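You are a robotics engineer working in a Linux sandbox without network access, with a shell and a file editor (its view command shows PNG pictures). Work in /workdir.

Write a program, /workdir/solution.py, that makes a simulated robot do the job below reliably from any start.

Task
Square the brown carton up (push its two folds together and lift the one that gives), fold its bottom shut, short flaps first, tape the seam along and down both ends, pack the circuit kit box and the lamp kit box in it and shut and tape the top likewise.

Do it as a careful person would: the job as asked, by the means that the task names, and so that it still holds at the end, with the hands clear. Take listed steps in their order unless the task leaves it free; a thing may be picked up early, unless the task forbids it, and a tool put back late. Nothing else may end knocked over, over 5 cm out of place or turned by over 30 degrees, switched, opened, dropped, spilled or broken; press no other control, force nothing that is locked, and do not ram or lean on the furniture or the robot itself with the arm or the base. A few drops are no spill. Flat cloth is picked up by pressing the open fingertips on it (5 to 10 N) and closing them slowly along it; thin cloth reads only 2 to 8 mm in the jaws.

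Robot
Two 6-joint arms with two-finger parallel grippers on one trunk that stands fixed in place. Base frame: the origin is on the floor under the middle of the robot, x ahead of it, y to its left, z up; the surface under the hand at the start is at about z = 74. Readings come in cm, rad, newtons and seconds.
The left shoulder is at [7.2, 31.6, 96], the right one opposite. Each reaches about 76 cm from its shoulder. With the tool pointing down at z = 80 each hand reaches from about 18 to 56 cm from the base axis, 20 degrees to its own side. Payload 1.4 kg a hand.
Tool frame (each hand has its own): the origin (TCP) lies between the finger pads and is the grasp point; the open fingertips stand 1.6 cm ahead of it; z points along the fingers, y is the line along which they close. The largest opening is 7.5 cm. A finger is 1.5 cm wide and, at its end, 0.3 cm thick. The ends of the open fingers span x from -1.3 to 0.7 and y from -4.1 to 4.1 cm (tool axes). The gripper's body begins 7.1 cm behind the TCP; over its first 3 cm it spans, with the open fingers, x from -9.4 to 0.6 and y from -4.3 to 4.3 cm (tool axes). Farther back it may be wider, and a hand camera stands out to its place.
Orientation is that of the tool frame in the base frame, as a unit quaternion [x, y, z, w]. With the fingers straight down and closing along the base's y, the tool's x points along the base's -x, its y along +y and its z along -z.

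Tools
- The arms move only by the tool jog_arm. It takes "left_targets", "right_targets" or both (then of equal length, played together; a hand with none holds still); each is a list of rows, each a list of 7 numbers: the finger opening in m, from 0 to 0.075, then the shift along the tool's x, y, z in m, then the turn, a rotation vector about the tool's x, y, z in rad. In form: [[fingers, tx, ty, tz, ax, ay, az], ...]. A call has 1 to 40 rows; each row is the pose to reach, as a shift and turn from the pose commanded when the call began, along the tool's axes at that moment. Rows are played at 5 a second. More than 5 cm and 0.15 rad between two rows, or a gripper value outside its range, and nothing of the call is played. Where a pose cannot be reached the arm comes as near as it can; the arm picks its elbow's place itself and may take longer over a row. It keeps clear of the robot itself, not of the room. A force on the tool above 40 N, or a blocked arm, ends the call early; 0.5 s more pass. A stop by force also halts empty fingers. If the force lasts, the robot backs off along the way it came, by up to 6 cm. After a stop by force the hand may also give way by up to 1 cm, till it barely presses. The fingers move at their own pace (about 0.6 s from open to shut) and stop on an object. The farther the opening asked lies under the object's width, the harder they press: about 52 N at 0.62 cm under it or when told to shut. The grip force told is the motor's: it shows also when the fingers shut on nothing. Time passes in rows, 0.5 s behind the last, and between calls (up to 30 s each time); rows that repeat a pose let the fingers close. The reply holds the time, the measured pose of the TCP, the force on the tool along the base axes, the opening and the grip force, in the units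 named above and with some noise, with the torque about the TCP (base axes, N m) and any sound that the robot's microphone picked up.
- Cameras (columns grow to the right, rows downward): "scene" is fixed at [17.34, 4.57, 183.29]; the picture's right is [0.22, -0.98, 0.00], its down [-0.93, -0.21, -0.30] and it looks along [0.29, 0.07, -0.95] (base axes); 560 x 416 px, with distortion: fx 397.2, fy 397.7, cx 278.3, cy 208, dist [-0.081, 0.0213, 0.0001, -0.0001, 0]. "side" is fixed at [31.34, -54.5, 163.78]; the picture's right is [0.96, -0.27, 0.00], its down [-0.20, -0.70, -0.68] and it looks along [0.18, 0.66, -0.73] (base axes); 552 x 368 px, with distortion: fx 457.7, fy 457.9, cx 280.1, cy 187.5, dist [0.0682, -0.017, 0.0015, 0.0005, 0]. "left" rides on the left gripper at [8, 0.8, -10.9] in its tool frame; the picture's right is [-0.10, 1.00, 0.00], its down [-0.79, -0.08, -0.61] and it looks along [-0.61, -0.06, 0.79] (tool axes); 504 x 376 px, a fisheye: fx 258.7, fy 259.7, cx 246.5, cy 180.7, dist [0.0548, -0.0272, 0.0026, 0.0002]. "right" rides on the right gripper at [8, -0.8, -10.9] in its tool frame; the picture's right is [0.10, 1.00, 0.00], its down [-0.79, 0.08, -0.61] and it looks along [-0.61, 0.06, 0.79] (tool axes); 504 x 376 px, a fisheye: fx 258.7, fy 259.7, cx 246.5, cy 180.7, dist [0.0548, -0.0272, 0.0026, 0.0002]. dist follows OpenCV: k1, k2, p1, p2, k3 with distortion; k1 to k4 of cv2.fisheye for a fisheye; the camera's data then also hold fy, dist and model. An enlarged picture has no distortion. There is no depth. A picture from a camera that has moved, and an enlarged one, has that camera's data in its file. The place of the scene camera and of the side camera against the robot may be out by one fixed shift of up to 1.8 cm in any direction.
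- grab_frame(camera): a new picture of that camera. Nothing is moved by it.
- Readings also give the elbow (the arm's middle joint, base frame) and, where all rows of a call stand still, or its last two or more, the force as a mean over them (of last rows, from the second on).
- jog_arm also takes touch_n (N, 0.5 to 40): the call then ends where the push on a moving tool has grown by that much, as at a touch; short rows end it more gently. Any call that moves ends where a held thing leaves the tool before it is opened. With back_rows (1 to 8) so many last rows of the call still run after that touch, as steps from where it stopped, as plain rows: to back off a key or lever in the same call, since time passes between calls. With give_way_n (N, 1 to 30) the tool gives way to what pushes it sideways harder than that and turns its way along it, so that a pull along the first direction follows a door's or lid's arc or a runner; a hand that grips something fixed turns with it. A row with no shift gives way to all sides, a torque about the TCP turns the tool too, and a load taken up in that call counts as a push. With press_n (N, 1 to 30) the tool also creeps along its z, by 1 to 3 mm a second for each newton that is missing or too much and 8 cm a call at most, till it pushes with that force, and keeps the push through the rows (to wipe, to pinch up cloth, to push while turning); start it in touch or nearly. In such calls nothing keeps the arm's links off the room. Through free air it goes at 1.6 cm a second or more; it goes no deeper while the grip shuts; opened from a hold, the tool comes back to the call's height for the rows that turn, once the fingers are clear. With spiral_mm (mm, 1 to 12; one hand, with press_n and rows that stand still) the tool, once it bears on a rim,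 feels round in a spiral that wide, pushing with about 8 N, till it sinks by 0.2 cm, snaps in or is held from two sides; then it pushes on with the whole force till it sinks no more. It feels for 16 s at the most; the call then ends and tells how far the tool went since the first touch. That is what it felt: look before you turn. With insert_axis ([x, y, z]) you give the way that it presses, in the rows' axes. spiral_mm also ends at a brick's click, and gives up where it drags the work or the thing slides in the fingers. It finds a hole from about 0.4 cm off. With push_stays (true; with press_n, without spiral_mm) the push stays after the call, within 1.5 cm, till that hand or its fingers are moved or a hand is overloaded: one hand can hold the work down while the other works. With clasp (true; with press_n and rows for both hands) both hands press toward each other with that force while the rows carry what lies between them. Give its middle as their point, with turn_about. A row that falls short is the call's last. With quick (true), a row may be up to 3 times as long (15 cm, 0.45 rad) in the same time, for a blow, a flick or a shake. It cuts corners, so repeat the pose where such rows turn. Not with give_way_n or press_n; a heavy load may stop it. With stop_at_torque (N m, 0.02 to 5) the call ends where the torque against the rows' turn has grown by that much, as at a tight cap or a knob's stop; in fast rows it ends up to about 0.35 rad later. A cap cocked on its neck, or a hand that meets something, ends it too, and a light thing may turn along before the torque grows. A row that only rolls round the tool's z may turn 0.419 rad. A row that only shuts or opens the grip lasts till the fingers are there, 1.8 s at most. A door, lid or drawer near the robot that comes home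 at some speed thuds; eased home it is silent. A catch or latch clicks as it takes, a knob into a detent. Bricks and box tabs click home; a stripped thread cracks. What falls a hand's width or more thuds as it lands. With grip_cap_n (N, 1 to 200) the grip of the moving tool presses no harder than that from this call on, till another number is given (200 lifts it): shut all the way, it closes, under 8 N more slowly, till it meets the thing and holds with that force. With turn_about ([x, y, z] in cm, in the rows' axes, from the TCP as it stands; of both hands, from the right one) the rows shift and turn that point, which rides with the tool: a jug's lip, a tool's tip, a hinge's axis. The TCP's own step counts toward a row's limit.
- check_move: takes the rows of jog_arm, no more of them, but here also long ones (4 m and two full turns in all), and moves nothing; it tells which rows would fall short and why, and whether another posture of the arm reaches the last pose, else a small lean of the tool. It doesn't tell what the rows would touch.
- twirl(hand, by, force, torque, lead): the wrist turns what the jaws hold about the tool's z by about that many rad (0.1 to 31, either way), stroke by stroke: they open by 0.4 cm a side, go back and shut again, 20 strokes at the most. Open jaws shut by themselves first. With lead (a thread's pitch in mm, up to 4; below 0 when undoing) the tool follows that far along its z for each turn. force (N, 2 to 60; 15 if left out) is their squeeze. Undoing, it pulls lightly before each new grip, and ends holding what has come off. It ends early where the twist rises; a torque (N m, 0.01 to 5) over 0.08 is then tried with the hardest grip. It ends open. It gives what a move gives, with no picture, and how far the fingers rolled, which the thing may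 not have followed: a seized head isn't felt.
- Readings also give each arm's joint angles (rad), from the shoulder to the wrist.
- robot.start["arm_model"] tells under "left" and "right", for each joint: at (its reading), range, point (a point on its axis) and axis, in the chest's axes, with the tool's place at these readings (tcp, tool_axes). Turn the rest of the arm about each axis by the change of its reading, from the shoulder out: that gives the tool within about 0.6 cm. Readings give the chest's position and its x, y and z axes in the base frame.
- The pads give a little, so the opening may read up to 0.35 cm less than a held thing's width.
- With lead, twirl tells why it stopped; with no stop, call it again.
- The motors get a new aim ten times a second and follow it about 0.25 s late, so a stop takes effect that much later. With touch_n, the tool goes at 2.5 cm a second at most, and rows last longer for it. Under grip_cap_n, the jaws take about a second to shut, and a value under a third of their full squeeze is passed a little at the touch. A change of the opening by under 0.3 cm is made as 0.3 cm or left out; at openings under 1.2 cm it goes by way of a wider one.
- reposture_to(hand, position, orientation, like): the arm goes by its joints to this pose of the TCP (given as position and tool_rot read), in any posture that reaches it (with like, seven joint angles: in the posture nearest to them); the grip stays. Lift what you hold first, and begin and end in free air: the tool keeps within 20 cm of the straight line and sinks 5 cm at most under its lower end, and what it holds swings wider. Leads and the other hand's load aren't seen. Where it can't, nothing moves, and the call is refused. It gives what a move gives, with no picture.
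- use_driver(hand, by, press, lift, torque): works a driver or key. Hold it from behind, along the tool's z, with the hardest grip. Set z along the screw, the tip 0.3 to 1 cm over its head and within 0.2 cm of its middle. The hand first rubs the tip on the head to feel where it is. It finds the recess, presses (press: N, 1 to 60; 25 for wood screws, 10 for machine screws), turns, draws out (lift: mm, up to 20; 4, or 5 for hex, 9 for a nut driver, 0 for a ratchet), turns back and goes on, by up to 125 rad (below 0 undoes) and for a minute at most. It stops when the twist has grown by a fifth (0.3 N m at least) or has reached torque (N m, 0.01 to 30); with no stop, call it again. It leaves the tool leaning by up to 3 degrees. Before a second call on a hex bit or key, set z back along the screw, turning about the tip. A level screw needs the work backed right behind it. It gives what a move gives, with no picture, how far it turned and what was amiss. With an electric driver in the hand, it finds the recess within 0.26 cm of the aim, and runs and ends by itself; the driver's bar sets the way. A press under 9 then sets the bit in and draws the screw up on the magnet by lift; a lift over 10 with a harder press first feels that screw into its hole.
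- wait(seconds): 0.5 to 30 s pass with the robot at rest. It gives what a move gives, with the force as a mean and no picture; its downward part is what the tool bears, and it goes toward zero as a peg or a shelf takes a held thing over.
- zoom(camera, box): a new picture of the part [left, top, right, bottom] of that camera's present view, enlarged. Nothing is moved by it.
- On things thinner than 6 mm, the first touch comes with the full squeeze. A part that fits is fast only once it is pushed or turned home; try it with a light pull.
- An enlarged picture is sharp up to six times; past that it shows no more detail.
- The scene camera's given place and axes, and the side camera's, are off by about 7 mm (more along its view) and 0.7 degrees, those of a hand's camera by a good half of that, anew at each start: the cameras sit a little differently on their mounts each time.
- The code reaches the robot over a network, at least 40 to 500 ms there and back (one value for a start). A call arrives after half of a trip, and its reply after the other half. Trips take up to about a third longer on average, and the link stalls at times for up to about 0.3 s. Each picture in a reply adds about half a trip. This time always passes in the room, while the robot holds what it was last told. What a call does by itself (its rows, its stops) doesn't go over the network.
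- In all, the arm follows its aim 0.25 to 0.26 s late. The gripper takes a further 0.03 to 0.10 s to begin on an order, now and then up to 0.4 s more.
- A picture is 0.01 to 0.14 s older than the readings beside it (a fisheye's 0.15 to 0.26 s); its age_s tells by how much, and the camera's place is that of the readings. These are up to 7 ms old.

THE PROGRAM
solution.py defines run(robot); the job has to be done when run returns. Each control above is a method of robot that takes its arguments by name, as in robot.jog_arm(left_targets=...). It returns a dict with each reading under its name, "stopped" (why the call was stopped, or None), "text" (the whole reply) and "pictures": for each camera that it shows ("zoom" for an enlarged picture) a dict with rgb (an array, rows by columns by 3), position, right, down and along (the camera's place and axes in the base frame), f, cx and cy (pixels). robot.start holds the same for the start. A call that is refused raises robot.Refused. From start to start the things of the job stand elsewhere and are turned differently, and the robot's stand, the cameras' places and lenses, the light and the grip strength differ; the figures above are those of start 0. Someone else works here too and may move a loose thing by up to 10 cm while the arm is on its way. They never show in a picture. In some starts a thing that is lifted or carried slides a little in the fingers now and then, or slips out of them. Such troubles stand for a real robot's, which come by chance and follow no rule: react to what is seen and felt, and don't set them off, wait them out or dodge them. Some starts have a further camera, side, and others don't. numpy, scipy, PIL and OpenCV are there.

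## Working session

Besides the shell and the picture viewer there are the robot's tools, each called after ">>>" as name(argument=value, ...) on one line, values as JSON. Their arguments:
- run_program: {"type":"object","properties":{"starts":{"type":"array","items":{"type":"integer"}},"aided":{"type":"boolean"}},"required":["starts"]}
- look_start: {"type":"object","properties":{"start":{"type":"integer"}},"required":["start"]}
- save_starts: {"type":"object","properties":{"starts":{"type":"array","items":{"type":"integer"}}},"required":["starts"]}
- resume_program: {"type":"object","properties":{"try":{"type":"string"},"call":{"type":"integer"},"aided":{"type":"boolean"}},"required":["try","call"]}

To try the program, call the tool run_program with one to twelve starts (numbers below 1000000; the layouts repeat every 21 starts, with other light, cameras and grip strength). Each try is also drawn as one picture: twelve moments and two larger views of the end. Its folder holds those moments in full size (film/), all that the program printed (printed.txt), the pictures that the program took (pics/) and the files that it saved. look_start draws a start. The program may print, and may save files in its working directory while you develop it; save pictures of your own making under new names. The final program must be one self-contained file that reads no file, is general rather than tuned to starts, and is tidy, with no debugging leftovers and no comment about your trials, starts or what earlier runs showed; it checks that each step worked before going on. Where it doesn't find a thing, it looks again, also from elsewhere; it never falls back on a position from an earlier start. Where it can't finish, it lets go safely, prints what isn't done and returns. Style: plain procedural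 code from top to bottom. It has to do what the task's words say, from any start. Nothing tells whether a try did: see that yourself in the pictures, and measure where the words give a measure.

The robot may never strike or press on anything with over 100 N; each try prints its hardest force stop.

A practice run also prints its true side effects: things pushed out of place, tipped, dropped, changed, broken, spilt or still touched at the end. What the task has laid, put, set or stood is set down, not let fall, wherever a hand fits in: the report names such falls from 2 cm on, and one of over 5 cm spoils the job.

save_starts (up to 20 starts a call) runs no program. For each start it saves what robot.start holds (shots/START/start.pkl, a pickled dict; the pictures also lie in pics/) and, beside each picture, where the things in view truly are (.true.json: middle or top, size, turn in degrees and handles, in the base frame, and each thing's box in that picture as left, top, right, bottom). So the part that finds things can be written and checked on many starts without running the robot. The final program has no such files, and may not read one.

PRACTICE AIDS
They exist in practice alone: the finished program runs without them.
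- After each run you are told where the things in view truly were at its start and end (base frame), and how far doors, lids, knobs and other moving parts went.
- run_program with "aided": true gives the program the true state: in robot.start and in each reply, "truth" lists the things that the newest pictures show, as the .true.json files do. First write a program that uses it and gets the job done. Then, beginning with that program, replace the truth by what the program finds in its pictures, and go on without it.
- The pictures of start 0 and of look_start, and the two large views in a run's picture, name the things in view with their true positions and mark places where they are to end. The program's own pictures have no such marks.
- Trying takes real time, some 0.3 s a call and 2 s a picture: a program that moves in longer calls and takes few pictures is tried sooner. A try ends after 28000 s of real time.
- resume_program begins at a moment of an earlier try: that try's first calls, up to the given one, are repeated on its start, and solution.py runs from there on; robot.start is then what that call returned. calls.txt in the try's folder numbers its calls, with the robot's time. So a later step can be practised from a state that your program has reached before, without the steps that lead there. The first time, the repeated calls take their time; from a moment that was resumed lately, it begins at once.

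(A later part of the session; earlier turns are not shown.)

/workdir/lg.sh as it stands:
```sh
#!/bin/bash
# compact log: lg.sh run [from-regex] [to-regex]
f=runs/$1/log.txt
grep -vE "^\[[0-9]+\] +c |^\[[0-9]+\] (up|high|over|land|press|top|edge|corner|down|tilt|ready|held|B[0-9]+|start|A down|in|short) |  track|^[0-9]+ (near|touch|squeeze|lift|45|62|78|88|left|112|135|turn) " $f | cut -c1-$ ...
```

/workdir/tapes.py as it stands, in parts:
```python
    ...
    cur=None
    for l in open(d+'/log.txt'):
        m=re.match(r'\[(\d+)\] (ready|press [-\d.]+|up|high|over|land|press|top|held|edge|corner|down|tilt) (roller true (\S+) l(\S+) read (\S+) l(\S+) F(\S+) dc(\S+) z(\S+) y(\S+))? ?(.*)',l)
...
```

```bash
cd /workdir && W=230 ./lg.sh 096_start8 | tail -42; cat tr.py | head -40; ls runs/096_start8
```

```text
gun pitch 75 margin -114.4
!! [221] hands 1.1
[222] SHORT right 4.1,-4.3,12.0 an: row 2 (row 2: the arm would meet the other arm; short by 0.7 cm and 0.017 rad)
  confirm tape gun 0.02,0.03,-0.06 -0.12,-0.96,0.98
!! [224] hands 1.6
[225] SHORT right 4.2,-3.7,12.9 an: row 1 (row 1: the arm would meet the other arm; short by 1.0 cm and 0.017 rad)
!! [225] right margin -110.2 clear 6.8 [  31.   86.   14.   96.    4. -163.]
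!! [225] hands 1.8
[226] SHORT right -13.2,-17.3,10.4 an: row 1 (row 1: the arm would meet the other arm; short by 0.8 cm and 0.035 rad)
!! [226] right margin -110.2 clear 6.8 [  31.   86.   14.   96.    4. -163.]
!! [226] hands 1.8
[227] SHORT right -13.3,-17.4,10.3 an: row 1 (row 1: the arm would meet the other arm; short by 1.9 cm and 0.07 rad)
[227] gripped R 55.9,-10.4,87.2 e0.0,0.0,0.0/0 F8,1,7 g4.5 
!! [227] right margin -110.2 clear 6.8 [  31.   86.   14.   96.    4. -163.]
!! [227] hands 1.8
[228] SHORT right -14.0,-17.7,10.1 an: row 1 (row 1: the arm would meet the other arm; short by 3.8 cm and 0.14 rad)
!! [228] hands 1.6
[229] SHORT right 3.5,-4.0,11.7 an: row 1 (row 1: the arm would meet the other arm; short by 1.4 cm and 0.035 rad)
gun pitch 75 margin -114.4
!! [230] hands 1.1
[231] SHORT right 3.7,-4.4,11.8 an: row 2 (row 2: the arm would meet the other arm; short by 0.8 cm and 0.017 rad)
  confirm tape gun -0.00,-0.01,0.03 -0.09,-0.81,0.83
!! [233] hands 1.6
[234] SHORT right 3.8,-3.9,12.7 an: row 1 (row 1: the arm would meet the other arm; short by 1.1 cm and 0.017 rad)
!! [234] right margin -110.6 clear 6.8 [  31.   86.   14.   96.    4. -163.]
!! [234] hands 1.8
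[235] SHORT right -13.6,-17.6,10.2 an: row 1 (row 1: the arm would meet the other arm; short by 0.8 cm and 0.035 rad)
!! [235] right margin -110.6 clear 6.8 [  31.   86.   14.   96.    4. -163.]
!! [235] hands 1.8
[236] SHORT right -13.7,-17.6,10.1 an: row 1 (row 1: the arm would meet the other arm; short by 3.5 cm and 0.14 rad)
[236] gripped R 55.5,-10.4,87.0 e0.0,0.0,0.0/0 F-7,-5,1 g4.5 
!! [236] right margin -110.6 clear 6.8 [  31.   86.   14.   96.    4. -163.]
!! [236] hands 1.8
[237] SHORT right -14.1,-17.8,10.1 an: row 1 (row 1: the arm would meet the other arm; short by 3.9 cm and 0.14 rad)
!! [237] hands 1.6
[238] SHORT right 3.5,-4.0,11.8 an: row 1 (row 1: the arm would meet the other arm; short by 1.5 cm and 0.035 rad)
Stopped: the tape gun could not be taken up. Not done: tape the bottom, pack the kit boxes, fold the top shut, tape the top.
[239] SHORT left 10.1,-52.8,-5.9 n: row 1 (row 1: the arm would meet the other arm; short by 3.4 cm and 0.07 rad)
resync left 0.0,0.0,0.0
refused it found no way there; nothing moved
!! [240] hands 3.1
resync right -0.1,0.0,0.4
import sys
a=sys.argv[1:]; exec(open('/workdir/s1.py').read())
st=states('runs/'+a[0]); calls={int(l.split()[0]):l.split()[-1][:4] for l in open('/workdir/runs/'+a[0]+'/calls.txt') if l[0].isdigit()}
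for n in range(int(a[1]),int(a[2])+1):
    if n not in st: continue
    s=dict(st[n])
    for k in KEPT: globals()[k].update(s.pop(k))
    S.update(s); T=S['truth']; out=f"{n} {calls.get(n,'')} "
    for h in HANDS: out+=f"{h[0].upper()} {f1(ARM[h]['pose'][:3,3],0)} F{f1(ARM[h]['force'],0)} "
    for w in a[3:]:
        if w=='carton': c=T['brown carton']; out+=f"| c {f1(cframe()[0])} y{c['yaw']:.0f} t{c['tilt']} "
        else:
            t=next((t for k,t in T.items() if w in k),None)
            if t: out+=f"| {w[0]} {f1(mine(t['centre']))} y{t['yaw']:.0f} t{t['tilt']} "
    print(out)
calls.txt
film
film.png
log.txt
pics
printed.txt
solution.py
states.pkl
```

```bash
cd /workdir && W=200 ./lg.sh 096_start8 | awk '/==== .*tape the bottom/{f=1} f' | head -40; python3 tr.py 096_start8 155 176 gun carton
```

```text
==== [150] tape the bottom
flaps 38.2,-3.6,-165.5,90.0,90.0 0.12,0.12,1.20,10.00,10.00 0.96
gun pitch 54 margin 10.5
  locate ['orange', 'red'] 0.29,0.40,1.03 0.52
  confirm tape gun 0.03,0.07,0.19 None
[164] gripped R 48.7,-21.4,76.5 e-0.3,-0.2,-0.4/1 F6,2,-0 g2.2 
  handle 0.8,0.4,0.1,0.0,0.0,0.0 0.02
  handle -0.1,0.0,0.0,0.0,-1.5,0.6 0.02
[169] ** tape gun slid in hand -24.6,-7.1,27.1 tilt 0
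[169] STOP stopped in row 4 (right hand): the held thing left the tool; the commanded pose is now the measured one
resync right 0.0,0.0,0.0
DROPPED 170 48.9,-6.2,114.0
flaps 38.2,-3.6,-165.0,55.3,52.6 0.09,0.09,0.70,3.46,7.61 0.98
  tape r 0.01,-0.01,0.00,-0.00,-0.02,-0.00,0.00,-0.01,-0.01,-0.01,0.00 b -0.01,-0.01,-0.01,-0.01,0.01,0.01,-0.08,-0.02,-0.01,-0.02,-0.01
flaps 38.2,-3.5,-165.9,90.0,90.0 0.09,0.11,0.83,10.00,10.00 1.0
  locate ['orange', 'red'] 5.00,5.00,15.00 0.0
[185] find tape gun took 3 calls 67.4,-26.9,-6.6 -> 50.0,7.5,-168.8
gun pitch 75 margin -114.4
!! [185] hands 1.1
[186] SHORT right 3.3,-5.0,12.2 an: row 24 (row 24: the arm would meet the other arm; short by 3.2 cm and 0.105 rad)
  confirm tape gun -0.01,0.07,-0.14 -0.11,-0.89,1.18
!! [188] hands 1.6
[189] SHORT right 3.5,-4.5,13.1 an: row 1 (row 1: the arm would meet the other arm; short by 0.7 cm and 0.017 rad)
!! [189] right margin -110.7 clear 6.8 [  31.   86.   14.   96.    4. -164.]
!! [189] hands 1.8
[190] SHORT right -13.9,-18.2,10.6 an: row 1 (row 1: the arm would meet the other arm; short by 0.8 cm and 0.035 rad)
!! [190] right margin -110.7 clear 6.8 [  31.   86.   14.   96.    4. -164.]
!! [190] hands 1.8
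[191] SHORT right -13.9,-18.2,10.6 an: row 1 (row 1: the arm would meet the other arm; short by 3.8 cm and 0.122 rad)
[191] gripped R 55.3,-11.0,87.5 e0.0,0.0,0.0/0 F-8,-6,5 g4.5 
!! [191] right margin -110.7 clear 6.8 [  31.   86.   14.   96.    4. -164.]
!! [191] hands 1.8
[192] SHORT right -14.2,-18.2,10.4 an: row 1 (row 1: the arm would meet the other arm; short by 3.9 cm and 0.122 rad)
!! [192] hands 1.6
[193] SHORT right 3.9,-4.2,12.1 an: row 1 (row 1: the arm would meet the other arm; short by 1.5 cm and 0.035 rad)
gun pitch 75 margin -114.4
!! [194] hands 1.1
[195] SHORT right 4.1,-4.6,12.2 an: row 2 (row 2: the arm would meet the other arm; short by 0.9 cm and 0.017 rad)
  confirm tape gun 0.00,-0.00,0.03 -0.23,-0.83,0.82
!! [197] hands 1.5
155 jog_ L 34,-4,93 F0,-4,12 R 39,-21,103 F-2,0,-2 | g 54.1,-20.2,76.9 y-6 t0 | c 38.7,-4.0,86.6 y-165 t90 
156 zoom L 34,-4,93 F0,-4,12 R 39,-21,103 F-2,0,-2 | g 54.1,-20.2,76.9 y-6 t0 | c 38.7,-4.0,86.6 y-165 t90 
157 zoom L 34,-4,93 F0,-4,12 R 39,-21,103 F-2,0,-2 | g 54.1,-20.2,76.9 y-6 t0 | c 38.7,-4.0,86.6 y-165 t90 
158 jog_ L 34,-5,93 F-2,2,10 R 49,-21,84 F-2,0,2 | g 54.1,-20.2,76.9 y-6 t0 | c 38.7,-4.0,86.6 y-165 t90 
159 zoom L 34,-5,93 F-2,2,10 R 49,-21,84 F-2,0,2 | g 54.1,-20.2,76.9 y-6 t0 | c 38.7,-4.0,86.6 y-165 t90 
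160 grab L 34,-5,93 F-2,2,10 R 49,-21,84 F-2,0,2 | g 54.1,-20.2,76.9 y-6 t0 | c 38.7,-4.0,86.6 y-165 t90 
161 jog_ L 34,-5,93 F-1,2,10 R 49,-21,82 F-1,-1,3 | g 54.1,-20.2,76.9 y-6 t0 | c 38.7,-4.0,86.6 y-165 t90 
162 jog_ L 34,-5,93 F-0,2,11 R 49,-21,77 F-0,0,3 | g 54.1,-20.2,76.9 y-6 t0 | c 38.7,-4.0,86.6 y-165 t90 
163 jog_ L 34,-5,93 F-1,2,11 R 49,-21,76 F4,1,-3 | g 54.1,-20.2,76.9 y-6 t0 | c 38.7,-4.0,86.6 y-165 t90 
164 jog_ L 34,-5,93 F-0,1,12 R 49,-21,76 F6,2,-0 | g 54.3,-19.7,76.9 y-8 t0 | c 38.7,-4.0,86.6 y-165 t90 
165 grab L 34,-5,93 F-0,1,12 R 49,-21,76 F6,2,-0 | g 54.3,-19.7,76.9 y-8 t0 | c 38.7,-4.0,86.6 y-165 t90 
166 jog_ L 34,-5,93 F-2,1,11 R 49,-21,89 F2,-0,-8 | g 54.5,-19.6,88.9 y-8 t0 | c 38.7,-4.0,86.6 y-165 t90 
167 jog_ L 34,-5,93 F-1,1,12 R 53,-16,113 F-9,2,-8 | g 57.1,-15.9,109.1 y-5 t89 | c 38.7,-4.0,86.6 y-165 t90 
168 grab L 34,-5,93 F-1,1,12 R 53,-16,113 F-9,2,-8 | g 57.1,-15.9,109.1 y-5 t89 | c 38.7,-4.0,86.6 y-165 t90 
169 jog_ L 34,-5,94 F-0,-0,3 R 49,-6,114 F-1,0,-0 | g 65.2,5.2,76.9 y-168 t0 | c 38.7,-4.0,86.6 y-165 t90 
170 repo L 34,-5,94 F1,1,4 R 49,-6,114 F-0,1,0 | g 65.2,5.2,76.9 y-168 t0 | c 38.7,-4.0,86.6 y-165 t90 
171 jog_ L 34,-5,94 F0,-1,4 R 51,-6,118 F-5,0,-1 | g 65.2,5.2,76.9 y-168 t0 | c 38.7,-4.0,86.6 y-165 t90 
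172 jog_ L 34,-5,94 F-0,-0,5 R 24,-48,99 F4,-2,1 | g 65.2,5.2,76.9 y-168 t0 | c 38.7,-4.0,86.6 y-165 t90 
173 jog_ L 34,-5,104 F0,-0,-3 R 24,-48,99 F3,-2,1 | g 65.2,5.2,76.9 y-168 t0 | c 38.7,-4.0,86.6 y-165 t90 
174 jog_ L 23,47,98 F3,2,2 R 24,-48,99 F3,-2,1 | g 65.2,5.2,76.9 y-168 t0 | c 38.7,-4.0,86.6 y-165 t90 
175 zoom L 23,47,98 F3,2,2 R 24,-48,99 F3,-2,1 | g 65.2,5.2,76.9 y-168 t0 | c 38.7,-4.0,86.6 y-165 t90 
176 zoom L 23,47,98 F3,2,2 R 24,-48,99 F3,-2,1 | g 65.2,5.2,76.9 y-168 t0 | c 38.7,-4.0,86.6 y-165 t90 
```

View /workdir/runs/096_start8/film.png

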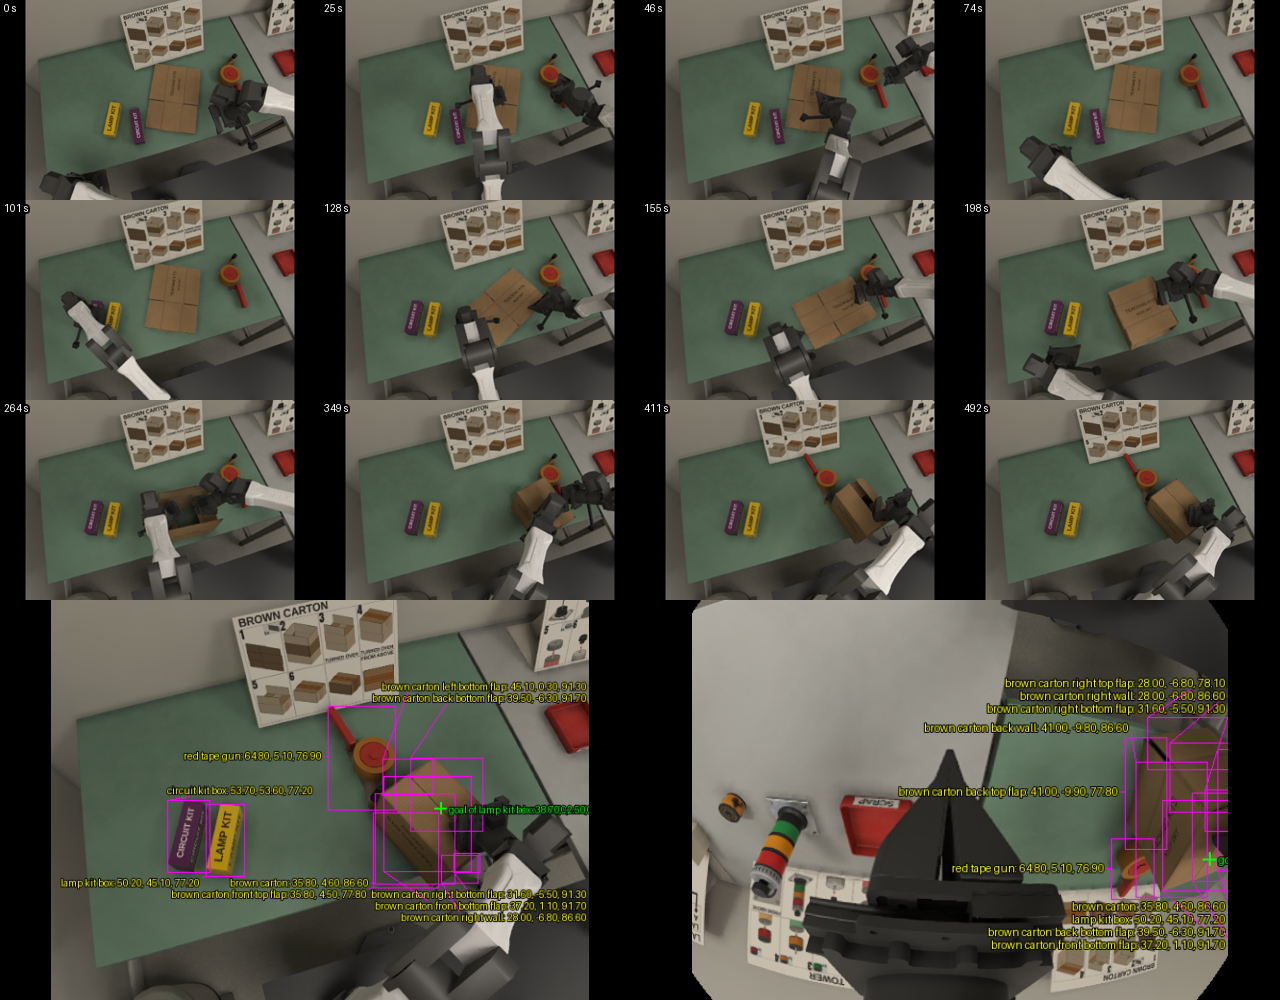

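```bash
cd /workdir && grep -H -E "slid in hand|DROPPED" runs/*/log.txt | sed 's/runs\///; s/\/log.txt//' | cut -c1-120 | tail -50; cat runs/096_start8/printed.txt | tail -5; ls runs | wc -l
```

```text
084_start13:DROPPED 450 36.2,-64.2,93.9
086_start1:[223] ** tape gun slid in hand -0.0,0.8,-1.1 tilt 89
086_start14:[357] ** tape gun slid in hand 0.2,0.6,-1.1 tilt 91
086_start14:[367] ** tape gun slid in hand -0.3,-0.7,1.2 tilt 1
086_start19:[355] ** circuit kit box slid in hand -0.4,-0.0,-1.7 tilt 4
086_start20:[373] ** circuit kit box slid in hand -0.0,0.0,-1.3 tilt 4
086_start7:[373] ** tape gun slid in hand -1.3,0.2,-0.3 tilt 89
086_start7:[394] ** tape gun slid in hand 2.1,-5.7,4.5 tilt 0
086_start7:DROPPED 394 51.2,-37.7,81.4
093_start5:[192] ** tape gun slid in hand -0.6,0.5,-1.2 tilt 92
093_start5:[196] ** tape gun slid in hand -0.2,-1.4,0.7 tilt 88
096_start14:[285] ** tape gun slid in hand 0.5,0.7,-1.0 tilt 91
096_start14:[307] ** tape gun slid in hand -0.4,-0.9,1.1 tilt 2
096_start14:DROPPED 420 55.2,-10.5,87.6
096_start16:[164] ** tape gun slid in hand 2.0,0.1,2.2 tilt 17
096_start8:[169] ** tape gun slid in hand -24.6,-7.1,27.1 tilt 0
096_start8:DROPPED 170 48.9,-6.2,114.0
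Stopped: the tape gun could not be taken up. Not done: tape the bottom, pack the kit boxes, fold the top shut, tape the top.
152
```

```bash
cd /workdir && cat src/dev.py
```

```text
import time, pickle, builtins, os
np.set_printoptions(precision=2, suppress=True, linewidth=150)
LOG = open("log.txt", "a"); DRY = bool(os.environ.get("DRY"))
def print(*a): builtins.print(*a, file=LOG, flush=True)
PICS = False; S = STATE; KEPT = ("ARM", "MOUNT", "TINT", "PLACE", "SHAPES")
def f1(v, n=1): return ",".join(f"{x:.{n}f}" for x in v)
def seen(r):
    if "truth" in r:
        S.setdefault("truth", {}).update({t["name"]: t for t in r["truth"]})
        if r.get("pictures"): S["seen"] = {t["name"] for t in r["truth"]}
_begin, _call, _play, _find, _calibrate, _look = begin, call, play, find, calibrate, look
def begin(robot):
    if RESUME:
        import base64
        st = pickle.loads(base64.b64decode(RESUME))
        for k in KEPT: globals()[k].update(st.pop(k))
        for k in list(PLACE):
            if k not in st["placed"]: del PLACE[k]
        S.update(st, robot=robot)
        if not DRY: note(robot.start)
    else: S.update(n=0); _begin(robot)
    seen(robot.start); watch(robot.start)
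def watch(r):
    if DRY: return
    for t in r.get("truth", []):
        n = t["name"].replace("red ", "")
        if n not in ("tape gun", "circuit kit box", "lamp kit box", "brown carton"): continue
        c = np.array(t["centre"]); h = next((h for h in HANDS if (ARM[h].get("held") or {}).get("name") == n), None)
        if h: c = at(inv(ARM[h]["pose"]), mine(c))
        old = S.setdefault("watch", {}).get(n); key = h or "-"
        if old and old[0] == key:
            d = np.linalg.norm(c - old[1])
            if d < (1.3 if h else 1.0): continue
            if n == "brown carton" and abs(c[2] - old[1][2]) > 3 and S.get("step") not in (1, 2, 5): print(f"[{S['n']}] ** carton tipped")
            if h or n != "brown carton" or min(np.linalg.norm(ARM[k]["pose"][:3, 3] - c) for k in HANDS) > 28 and d > 2:
                if n not in S.get("packed", []) or h: print(f"[{S['n']}] ** {n} {'slid in hand' if h else 'moved'} {f1(c - old[1])} tilt {t.get('tilt')}")
        S["watch"][n] = (key, c)
def record():
    with open("states.pkl", "ab") as f: pickle.dump({**{k: v for k, v in S.items() if k != "robot"}, **{k: globals()[k] for k in KEPT}, "placed": list(PLACE)}, f)
def call(name, **kw):
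    record(); S["n"] += 1
    r = _call(name, **kw); seen(r); watch(r)
    for h in HANDS:
        if h + "_ft_torque" in r: ARM[h]["torque"] = np.array(r[h + "_ft_torque"])
    if r.get("heard") and "rip" not in str(r["heard"]): print(f"[{S['n']}] heard", r["heard"])
    if r.get("stopped") and "as was asked" not in r["stopped"]: print(f"[{S['n']}] STOP", r["stopped"][:150])
    return r
def play(path, options):
    for h, rows in path.items():
        m = min(margin(h, r["aim"]) for r in rows); c = min(clear(h, r["aim"], r["grip"], [b for n in PLACE if n not in ("carton", S.get("busy")) for b in boxes_of(n)]) for r in rows)
        if m < 1 or c < 0.3: print(f"!! [{S['n']}] {h} margin {m:.1f} clear {c:.1f}", np.degrees(reading_for(h, min((r["aim"] for r in rows), key=lambda T: margin(h, T)))[0]).round())
    n = len(next(iter(path.values())))
    g = min(hand_gap(a["sent"], b["sent"], a["grip"], b["grip"]) for a, b in zip(*(path.get(h, [ARM[h]] * n) for h in HANDS)))
    if g < 3.1: print(f"!! [{S['n']}] hands {g:.1f}")
    return _play(path, options)
def find(name, hands=HANDS):
    if DRY: return placed(*PLACE[name])
    n = S["n"]; old = PLACE.get(name); T = _find(name, hands)
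    if S["n"] - n > 1 and old is not None: print(f"[{S['n']}] find {name} took {S['n'] - n} calls", f1(old), "->", f1(PLACE[name]))
    return T
_locate = locate
def locate(p, s, g, *a): return np.array(g, float) if DRY else _locate(p, s, g, *a)
def look(*a, **k): return None if DRY else _look(*a, **k)
def calibrate():
    if DRY:
        L = pickle.load(open("/workdir/layouts.pkl", "rb"))[int(os.environ["DRY"]) % 21]; PLACE.update(L["places"]); S["room"] = L["room"]; park(*HANDS); return
    _calibrate(); print(f"[{S['n']}] calibrated", *(f1(np.degrees(ARM[h]["zero"])) for h in HANDS), *map(f1, PLACE.values()))
    if "brown carton back wall" in S.get("truth", {}):
        b = S["truth"]["brown carton back wall"]; y = np.degrees(np.arctan2(b["axis"][1], b["axis"][0])) + 90
        S["G"] = placed(*PLACE["carton"]) @ frame([7.5, 0, 0], rot("z", .55)) @ inv(placed(*b["centre"][:2], y))
def mine(p): return at(S.get("G", np.eye(4)), p)
def show(tag="", hands=HANDS):
    out = f"[{S['n']}] {tag} "
    for h in hands:
        h = {"l": "left", "r": "right"}.get(h, h); a = ARM[h]
        out += f"{h[0].upper()} {f1(a['pose'][:3,3])} e{f1(miss(h))}/{np.degrees(apart(a['pose'],a['aim'])[1]):.0f} F{f1(a['force'],0)} g{a['gap']:.1f} "
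    print(out)
def parts(tag=""):
    T = S.get("truth", {})
    if "brown carton" not in T: return
    g = lambda n: f"{T['brown carton ' + n]['now']:.0f}" if 'brown carton ' + n in S.get("seen", T) else "-"
    c = T["brown carton"]
    print(f"[{S['n']}] {tag}", f"c {f1(cframe()[0])} y{c['yaw']:.0f} t{c['tilt']}", "wall", g("right wall"), g("left wall"),
          *(e[0] + "(lrfb) " + " ".join(g(f"{s} {e} flap") for s in ("left", "right", "front", "back")) for e in ("bottom", "top")))
def cframe():
    a, b = S["truth"]["brown carton"], S["truth"]["brown carton back wall"]
    return mine((np.array(a["centre"]) + b["centre"]) / 2), a["yaw"]
def snap(tag="", P=None, rad=24):
    if DRY: return
    if PICS: look("scene", bounds("carton")[0][:3, 3] if P is None else P, rad)
    parts(tag)
def gun_true(W):
    g = S["truth"]["red tape gun"]; c, h = (at(inv(W), mine(p)) for p in (g["centre"], g["handles"][0]))
    d = h - c; l = np.degrees(np.arctan2(d[0], d[2])) - 9.8; G = gun_at(np.eye(4), 0, 0, l)
    r = c - at(G, [-14.15, 5.2, 0]); r[1] = c[1] - d[1] * 14.15 / 9.3
    m = inv(deck()) @ ARM["right"]["pose"] @ inv(STATE["grasp"])
    return f"roller true {f1(r)} l{l:.0f} read {f1(m[:3,3])} l{np.degrees(np.arctan2(-m[0,0],-m[2,0])):.0f}"
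def glook(tag, cam=None, s=-11, rad=10):
    if DRY: return
    W = deck()
    if PICS: look("scene", at(W, [0, 0, 3]), 26)
    if "red tape gun" not in S.get("truth", {}): print(f"[{S['n']}] {tag} {f1(roller(W))}", S["heard"][S.get("told", 0):]); S["told"] = len(S["heard"]); return
    if cam and PICS: look2(cam, at(W, [s, 0, -2]), rad)
    c, y = cframe(); V = placed(*c[:2], y, S["top"]); V = V if V[:3, 0] @ W[:3, 0] > 0 else V @ frame([0, 0, 0], rot("z", 180))
    print(f"[{S['n']}] {tag} {gun_true(V)} F{f1(ARM['right']['force'] @ W[:3, :3], 0)} dc{f1(at(inv(W), c)[:2])} z{c[2]:.1f} y{y:.0f}", S["heard"][S.get("told", 0):]); S["told"] = len(S["heard"])
def look2(cam, P, rad):
    if DRY: return
    w = SIDE0 or S["robot"].start.get("pictures", {}).get("side")
    if not w: return
    m = project({"eye": given_pose(w), "lens": lens(w)}, P); h = w["f"] * rad / np.linalg.norm(np.subtract(P, w["position"]))
    try: call("zoom", camera="side", box=[int(v) for v in np.clip(np.r_[m - h, m + h], 0, [552, 368] * 2)])
    except S["robot"].Refused: pass
```

```bash
cd /workdir && cat src/square.py
```

```text
# ---------------------------------------------------------------- squaring up

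OUTER_PAD = np.array([0.6, -3.75, 1.6])
SIGN = {"left": -1, "right": 1}


def on_sheet(C, hand, spot, height, press=0.0):
    """Shut fingertips on a spot of the flat carton, the hand on its side so that they do not slip."""
    point = at(C, [*spot[:2], height])
    heading = np.degrees(np.arctan2(*(point - BASE[hand])[1::-1]))
    return tip(point, tool(heading + spot[2], 48, 90 * SIGN[hand])), 0, -press * UP


def backstop(C, x, height, push=0.0, press=0.0):
    """The left fingertips by the left fold."""
    return C @ tip([x, -2, height], tool(35, 48, -90), (-0.9, 0, 1.6)), 0, C[:3, :3] @ [push, 0, -press]


def cage(C, x, height, tilt, push=0.0, press=0.0):
    """The open right hand with one pad by the right fold and the other fingertip over the back wall."""
    return C @ tip([x, -2, height], rot("y", tilt) @ tool(90, 65), OUTER_PAD), 7.5, C[:3, :3] @ [-push, 0, -press], OUTER_PAD


def opened(C, angle, push=0.0, press=0.0):
    a = np.radians(angle)
    return cage(C, 3.2 + 15 * np.cos(a) + 0.3 * np.sin(a), 15 * np.sin(a) - 0.8, 15, push, press)


def backstop_poses(C):
    return [backstop(C, x, h)[0] for x, h in ((-18, 0.4), (-21, 1.5), (-26, 9))]


def in_the_way(box, place):
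    """By how much a box is too near the flat carton's way to a place, or the left hand and the leaning wall there."""
    now, C = placed(*PLACE["carton"]), placed(*place)
    free = min(clear("left", T, 0, [box]) for T in backstop_poses(C))
    if sum(apart(now, C)) > 0.01:
        free = min([free] + [distance(rim(blend(now, C, s) @ frame(3 * UP), 18.4, 12.7), [box]) for s in (0.25, 0.5, 0.75, 1)])
    return max(0, 1.5 - min(free, distance(rim(C @ frame([-21, 0, 3]), 4, 12.7), [box])))


def squaring_place():
    """Where the flat carton is best squared up: where it lies, unless a place nearby is much better."""
    now = PLACE["carton"]
    near = [name for name in KITS if min(np.linalg.norm(PLACE[name][:2] - BASE[hand][:2]) for hand in HANDS) < 62]
    fixed = obstacles("carton", *near)

    def score(place, least):
        C = placed(*place)
        fits = min(5 * room(rim(C @ frame([0, 3.5, 0]), 18.4, 9.2)) + 5, 5 * distance(rim(C @ frame([-3, 0, 3]), 21.4, 12.7), fixed) + 3)
        if fits > least:
            fits = min(fits, ease("left", backstop_poses(C), 0, fixed, least))
        if fits > least:
            fits = min(fits, ease("right", [cage(C, 20, 1, 10)[0], opened(C, 90)[0], opened(C, 135)[0]], 7.5, fixed, least))
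        for out in (0, 6):
            if fits > least:
                fits = min(fits, out + ease("right", [frame(-out * C[:3, 1]) @ C @ LYING @ FIRST_PINCH], 4, fixed, least - out))
        return fits - 1.5 * sum(in_the_way(bounds(name), place) > 0.5 for name in near if fits > least)

    options = [(3 + np.hypot(x - now[0], y - now[1]) / 8 + abs(yaw - now[2]) / 30, (x, y, yaw))
               for x in range(42, 59, 2) for y in range(-26, 12, 2) for yaw in range(-135, -65, 7)]
    place, fits = choose([(0, tuple(now))] + options, score)
    print("square at", f1(now), "->", f1(place), "margin", round(fits)) #D
    return np.array(place, float)


def make_room(place):
    """Set aside the kit boxes that are in the way of the carton and of the left hand."""
    for _ in range(6):
        names = [name for name in KITS if in_the_way(bounds(name), place) > 0.7]
        if not names:
            return
        name = max(names, key=lambda name: np.linalg.norm(PLACE[name][:2] - place[:2]))
        shift_kit(name, lambda spot: 8 * in_the_way(bounds(name, spot), place) + in_work_area(spot))
    raise Stuck("the kit boxes could not be set aside")


def drag(place):
    """Slide the flat carton to a place under the fingertips, unless something has been moved meanwhile; tell whether it was done."""
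    A, B, others = placed(*PLACE["carton"]), placed(*place), obstacles("carton")
    way, easy = [blend(A, B, s) for s in (0, 0.5, 1)], {}
    for hand in HANDS:
        for spot in itertools.product((-14, -8, 0, 8, 14), (-9, -3, 3, 9), (0, -20, 20)):
            easy[hand, spot] = ease(hand, [on_sheet(T, hand, spot, 0.8)[0] for T in way], 0, others, 0)

    def score(spots, least):
        worst = min(easy[key] for key in zip(HANDS, spots))
        for T in way:
            if worst > least:
                worst = min(worst, 5 * hand_gap(*(on_sheet(T, *key, 0.8)[0] for key in zip(HANDS, spots))) - 18)
        return worst

    pairs = itertools.product(*([spot for h, spot in easy if h == hand] for hand in HANDS))
    spots, worst = choose([(60 / np.hypot(a[0] - b[0], a[1] - b[1]) + abs(a[2] + 1j * b[2]) / 20 + np.hypot(a[0] + b[0], a[1] + b[1]) / 20, (a, b))
                           for a, b in pairs if b[0] - a[0] > 7], score)
    print("drag", spots, "margin", round(worst)) #D

    def both(T, *how):
        return {hand: on_sheet(T, hand, spot, *how) for hand, spot in zip(HANDS, spots)}

    travel(**{hand: point[:2] for hand, point in both(A, 5).items()})
    if not unmoved():
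        return False
    move(**both(A, 1.5), step=1, hold=1)
    move(**both(A, 0.8, 10), step=0.5, hold=2, learn=HANDS)
    for s in np.linspace(0, 1, 3 + int(np.dot(apart(A, B), [1, 15]) / 5))[1:]:
        move(**both(blend(A, B, s), 0.8, 10), step=1, hold=1, learn=HANDS)
    settle(*HANDS, rounds=2)
    move(**both(B, 6), step=1, fresh=True)
    PLACE["carton"] = place
    park(*HANDS)
    return True


def open_up(C, height):
    """Push the folds together and lift the right one; tell whether they came nearer to each other."""
    def span():
        return np.linalg.norm(at(ARM["left"]["pose"], [-0.9, 0, 1.6]) - at(ARM["right"]["pose"], OUTER_PAD))

    def tell(tag): print(S["n"], tag, 'L', f1(at(inv(C)@ARM['left']['pose'],[-.9,0,1.6]),2), 'R', f1(at(inv(C)@ARM['right']['pose'],OUTER_PAD),2), 'd', round(span(),2), 'F', f1(ARM['left']['force']@C[:3,:3],0), f1(ARM['right']['force']@C[:3,:3],0)) #D
    move(left=backstop(C, -19.5, 0.7), right=cage(C, 19.5, 1.2, 10), step=1, hold=1)
    move(left=backstop(C, -19.1, 0.35), right=cage(C, 18.8, height, 10), step=0.5, hold=1, learn=HANDS)
    settle(*HANDS, within=0.08)
    tell("near") #D
    move(left=[backstop(C, -19, 0.2, 0, 7), backstop(C, -18.4, 0.2, 8, 7)], right=[cage(C, 18.8, height, 10), cage(C, 18.4, height, 10, 6)], step=0.3, hold=2)
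    tell("touch") #D
    low, push = max(0.2, at(inv(C) @ ARM["left"]["pose"], [-0.9, 0, 1.6])[2] + 0.1), 13
    while push < 25 and (span() > 33 or DRY) and np.linalg.norm(ARM["left"]["force"]) < 32:
        push += 4
        move(left=backstop(C, -18.4, low, push, 7), right=cage(C, 18.4, height, 10, push), step=0.4, hold=2)
    tell("squeeze"); snap() #D
    flat = span()
    for x, up, press in ((18.1, 3.5, 2), (16.4, 8, 4)):
        if span() > 32 or DRY:
            move(left=backstop(C, -18.4, low, push, 6), right=cage(C, x, up, 10, push, press), step=0.4, hold=2)
            tell("lift"); snap() #D
    if 32 < span() < flat - 0.7 or DRY:
        return True
    if span() > 32:
        move(left=backstop(C, -18.4, low, 17, 6), right=cage(C, 18.4, 1.5, 10, 17), step=0.5, hold=1)
    move(left=[backstop(C, -19, 2.5), backstop(C, -21, 6)], right=[cage(C, 19.5, 3, 10), cage(C, 20, 7, 10)], step=1, fresh=True)
    return False


def lean_over(C, start, seconds):
    """Press the walls on beyond upright and keep them there a while, so that they spring back to square."""
    def tell(tag): print(S["n"], tag, 'L', f1(at(inv(C)@ARM['left']['pose'],[-.9,0,1.6]),2), 'R', f1(at(inv(C)@ARM['right']['pose'],OUTER_PAD),2), 'F', f1(ARM['left']['force']@C[:3,:3],0), f1(ARM['right']['force']@C[:3,:3],0)) #D
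    for angle, push in ((45, 13), (62, 8), (78, 5)):
        if angle > start + 8:
            move(left=backstop(C, -18.4, 0.35, push), right=[opened(C, a, push, 3) for a in (angle - 8, angle)], step=0.8, hold=1)
            tell(angle); snap() #D
    move(left=backstop(C, -18.4, 0.35, 4), right=opened(C, 88, 4, 16), step=0.6, hold=1)
    tell(88); snap() #D
    away = backstop(C, -26, 9)[0]
    move(left=[backstop(C, -21, 1.5), away] + swing("left", away, aside("left", raised("left", away, 9), 25), 3), fresh=True)
    tell("left"); snap() #D
    for angle, rows in ((112, 2), (135, int(5 * seconds))):
        move(right=[opened(C, a, 4, 12) for a in (angle - 11, angle)], step=0.8, hold=rows)
        tell(angle); snap() #D
    move(right=[frame(0.04 * (135 - a) * UP) @ opened(C, a)[0] for a in (125, 110, 95, 85)], step=0.6, fresh=True)
    move(right=shifted("right", 5 * UP + 3 * C[:3, 0]))
    snap("end") #D


def take_hold(C, angle):
    """Bring both hands to the half-opened carton."""
    travel(left=backstop(C, -21, 3)[:2], right=(frame(4 * UP + 2 * C[:3, 0]) @ opened(C, angle)[0], 7.5))
    move(left=backstop(C, -19.5, 0.7), right=frame(UP + C[:3, 0]) @ opened(C, angle)[0], step=1, hold=1, learn=HANDS)
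    move(left=backstop(C, -18.6, 0.35), right=opened(C, angle), step=0.5, hold=1, learn=HANDS)


def tube(angle):
    """The opened carton lying on its front wall, with its end walls at an angle to it."""
    lean = 15.2 * np.array([np.cos(np.radians(angle)), 0, np.sin(np.radians(angle))])
    corners = np.array([[-11.1, 0, 0.1], [11.1, 0, 0.1], [11.1, 0, 0.1] + lean, [-11.1, 0, 0.1] + lean])
    depth = np.array([0, 12.6, 0])
    return {"card": np.array([[p - depth, q - depth, q + depth, p + depth] for p, q in zip(corners, np.roll(corners, 1, axis=0))])}


def wall_angle():
    """Look at the carton that lies on its front wall, and tell how far it is open; 0 if it lies flat."""
    if DRY: S["opens"] = S.get("opens", 0) + 1; PLACE["carton"], SHAPES["carton"] = PLACE["carton"], tube(88); return [60, 88][S["opens"] > 1 or not os.environ.get("TWICE")] #D
    picture = look("scene", placed(*PLACE["carton"], 7)[:3, 3], 30)
    fits = [fit([picture], lambda v: moved(tube(v[3]), v[:3]), [*PLACE["carton"], angle], [3, 3, 10, 15]) for angle in (90, 65, 40, 20)]
    values, doubt, share = max(fits, key=lambda f: f[2] * (f[1][:2].max() < 1.2))
    print("tube", f1(values), f1(doubt, 2), round(share, 2)) #D
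    if share < 0.6 or values[3] < 12:
        return 0
    PLACE["carton"], SHAPES["carton"] = values[:3], tube(values[3])
    return values[3]


LYING = frame([-7.45, 0, 7.65])
FLAP_PINCH = frame([4, -9.5, 7.65], tool(135, 0, -90))
FIRST_PINCH = frame([4, -9.5, 7.65], rot("x", -20) @ tool(135, 0, -90))
UPENDED = frame(12.55 * UP, rot("x", -90))


def stand_up():
    """Take the lying carton by its uppermost bottom flap and stand it bottom up."""
    take_stock()
    STATE["top"] = 17.8
    place, _ = folding_place(lambda place, least: ease("right", [placed(*place) @ UPENDED @ FLAP_PINCH @ frame([0, 0, back]) for back in (0, -5)], 3, [], least))
    C = placed(*PLACE["carton"], 7.65)
    P = C @ FIRST_PINCH
    back = frame(0.8 * UP - 6 * C[:3, 1]) @ P
    travel(right=(back, 4))
    move(right=P, step=1.5, hold=1, learn=HANDS)
    show("at flap", "r") #D
    move(right=[(frame(2 * UP) @ P, 1.5), (frame(6 * UP) @ P, 0)], step=0.8, hold=2)
    show("pinch", "r"); snap() #D
    expect(0.12 < ARM["right"]["gap"] < 0.8 or DRY, "the flap was not caught")
    A, B = ARM["right"]["aim"] @ inv(FLAP_PINCH), placed(*place) @ UPENDED
    move(right=[frame((4 * np.sin(np.pi * s) ** 0.5 + 1.5 * s) * UP) @ blend(A, B, s) @ FLAP_PINCH for s in np.linspace(0.05, 0.999, 12)], hold=1, fresh=True)
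    settle("right", rounds=2)
    show("turned", "r"); snap() #D
    move(right=B @ FLAP_PINCH, step=0.5, hold=1)
    move(right=(B @ FLAP_PINCH, 3), hold=2)
    move(right=B @ FLAP_PINCH @ frame([0, 0, -9]))
    PLACE["carton"] = np.array(place, float)
    set_carton(17.8, 0, 0, 0)
```

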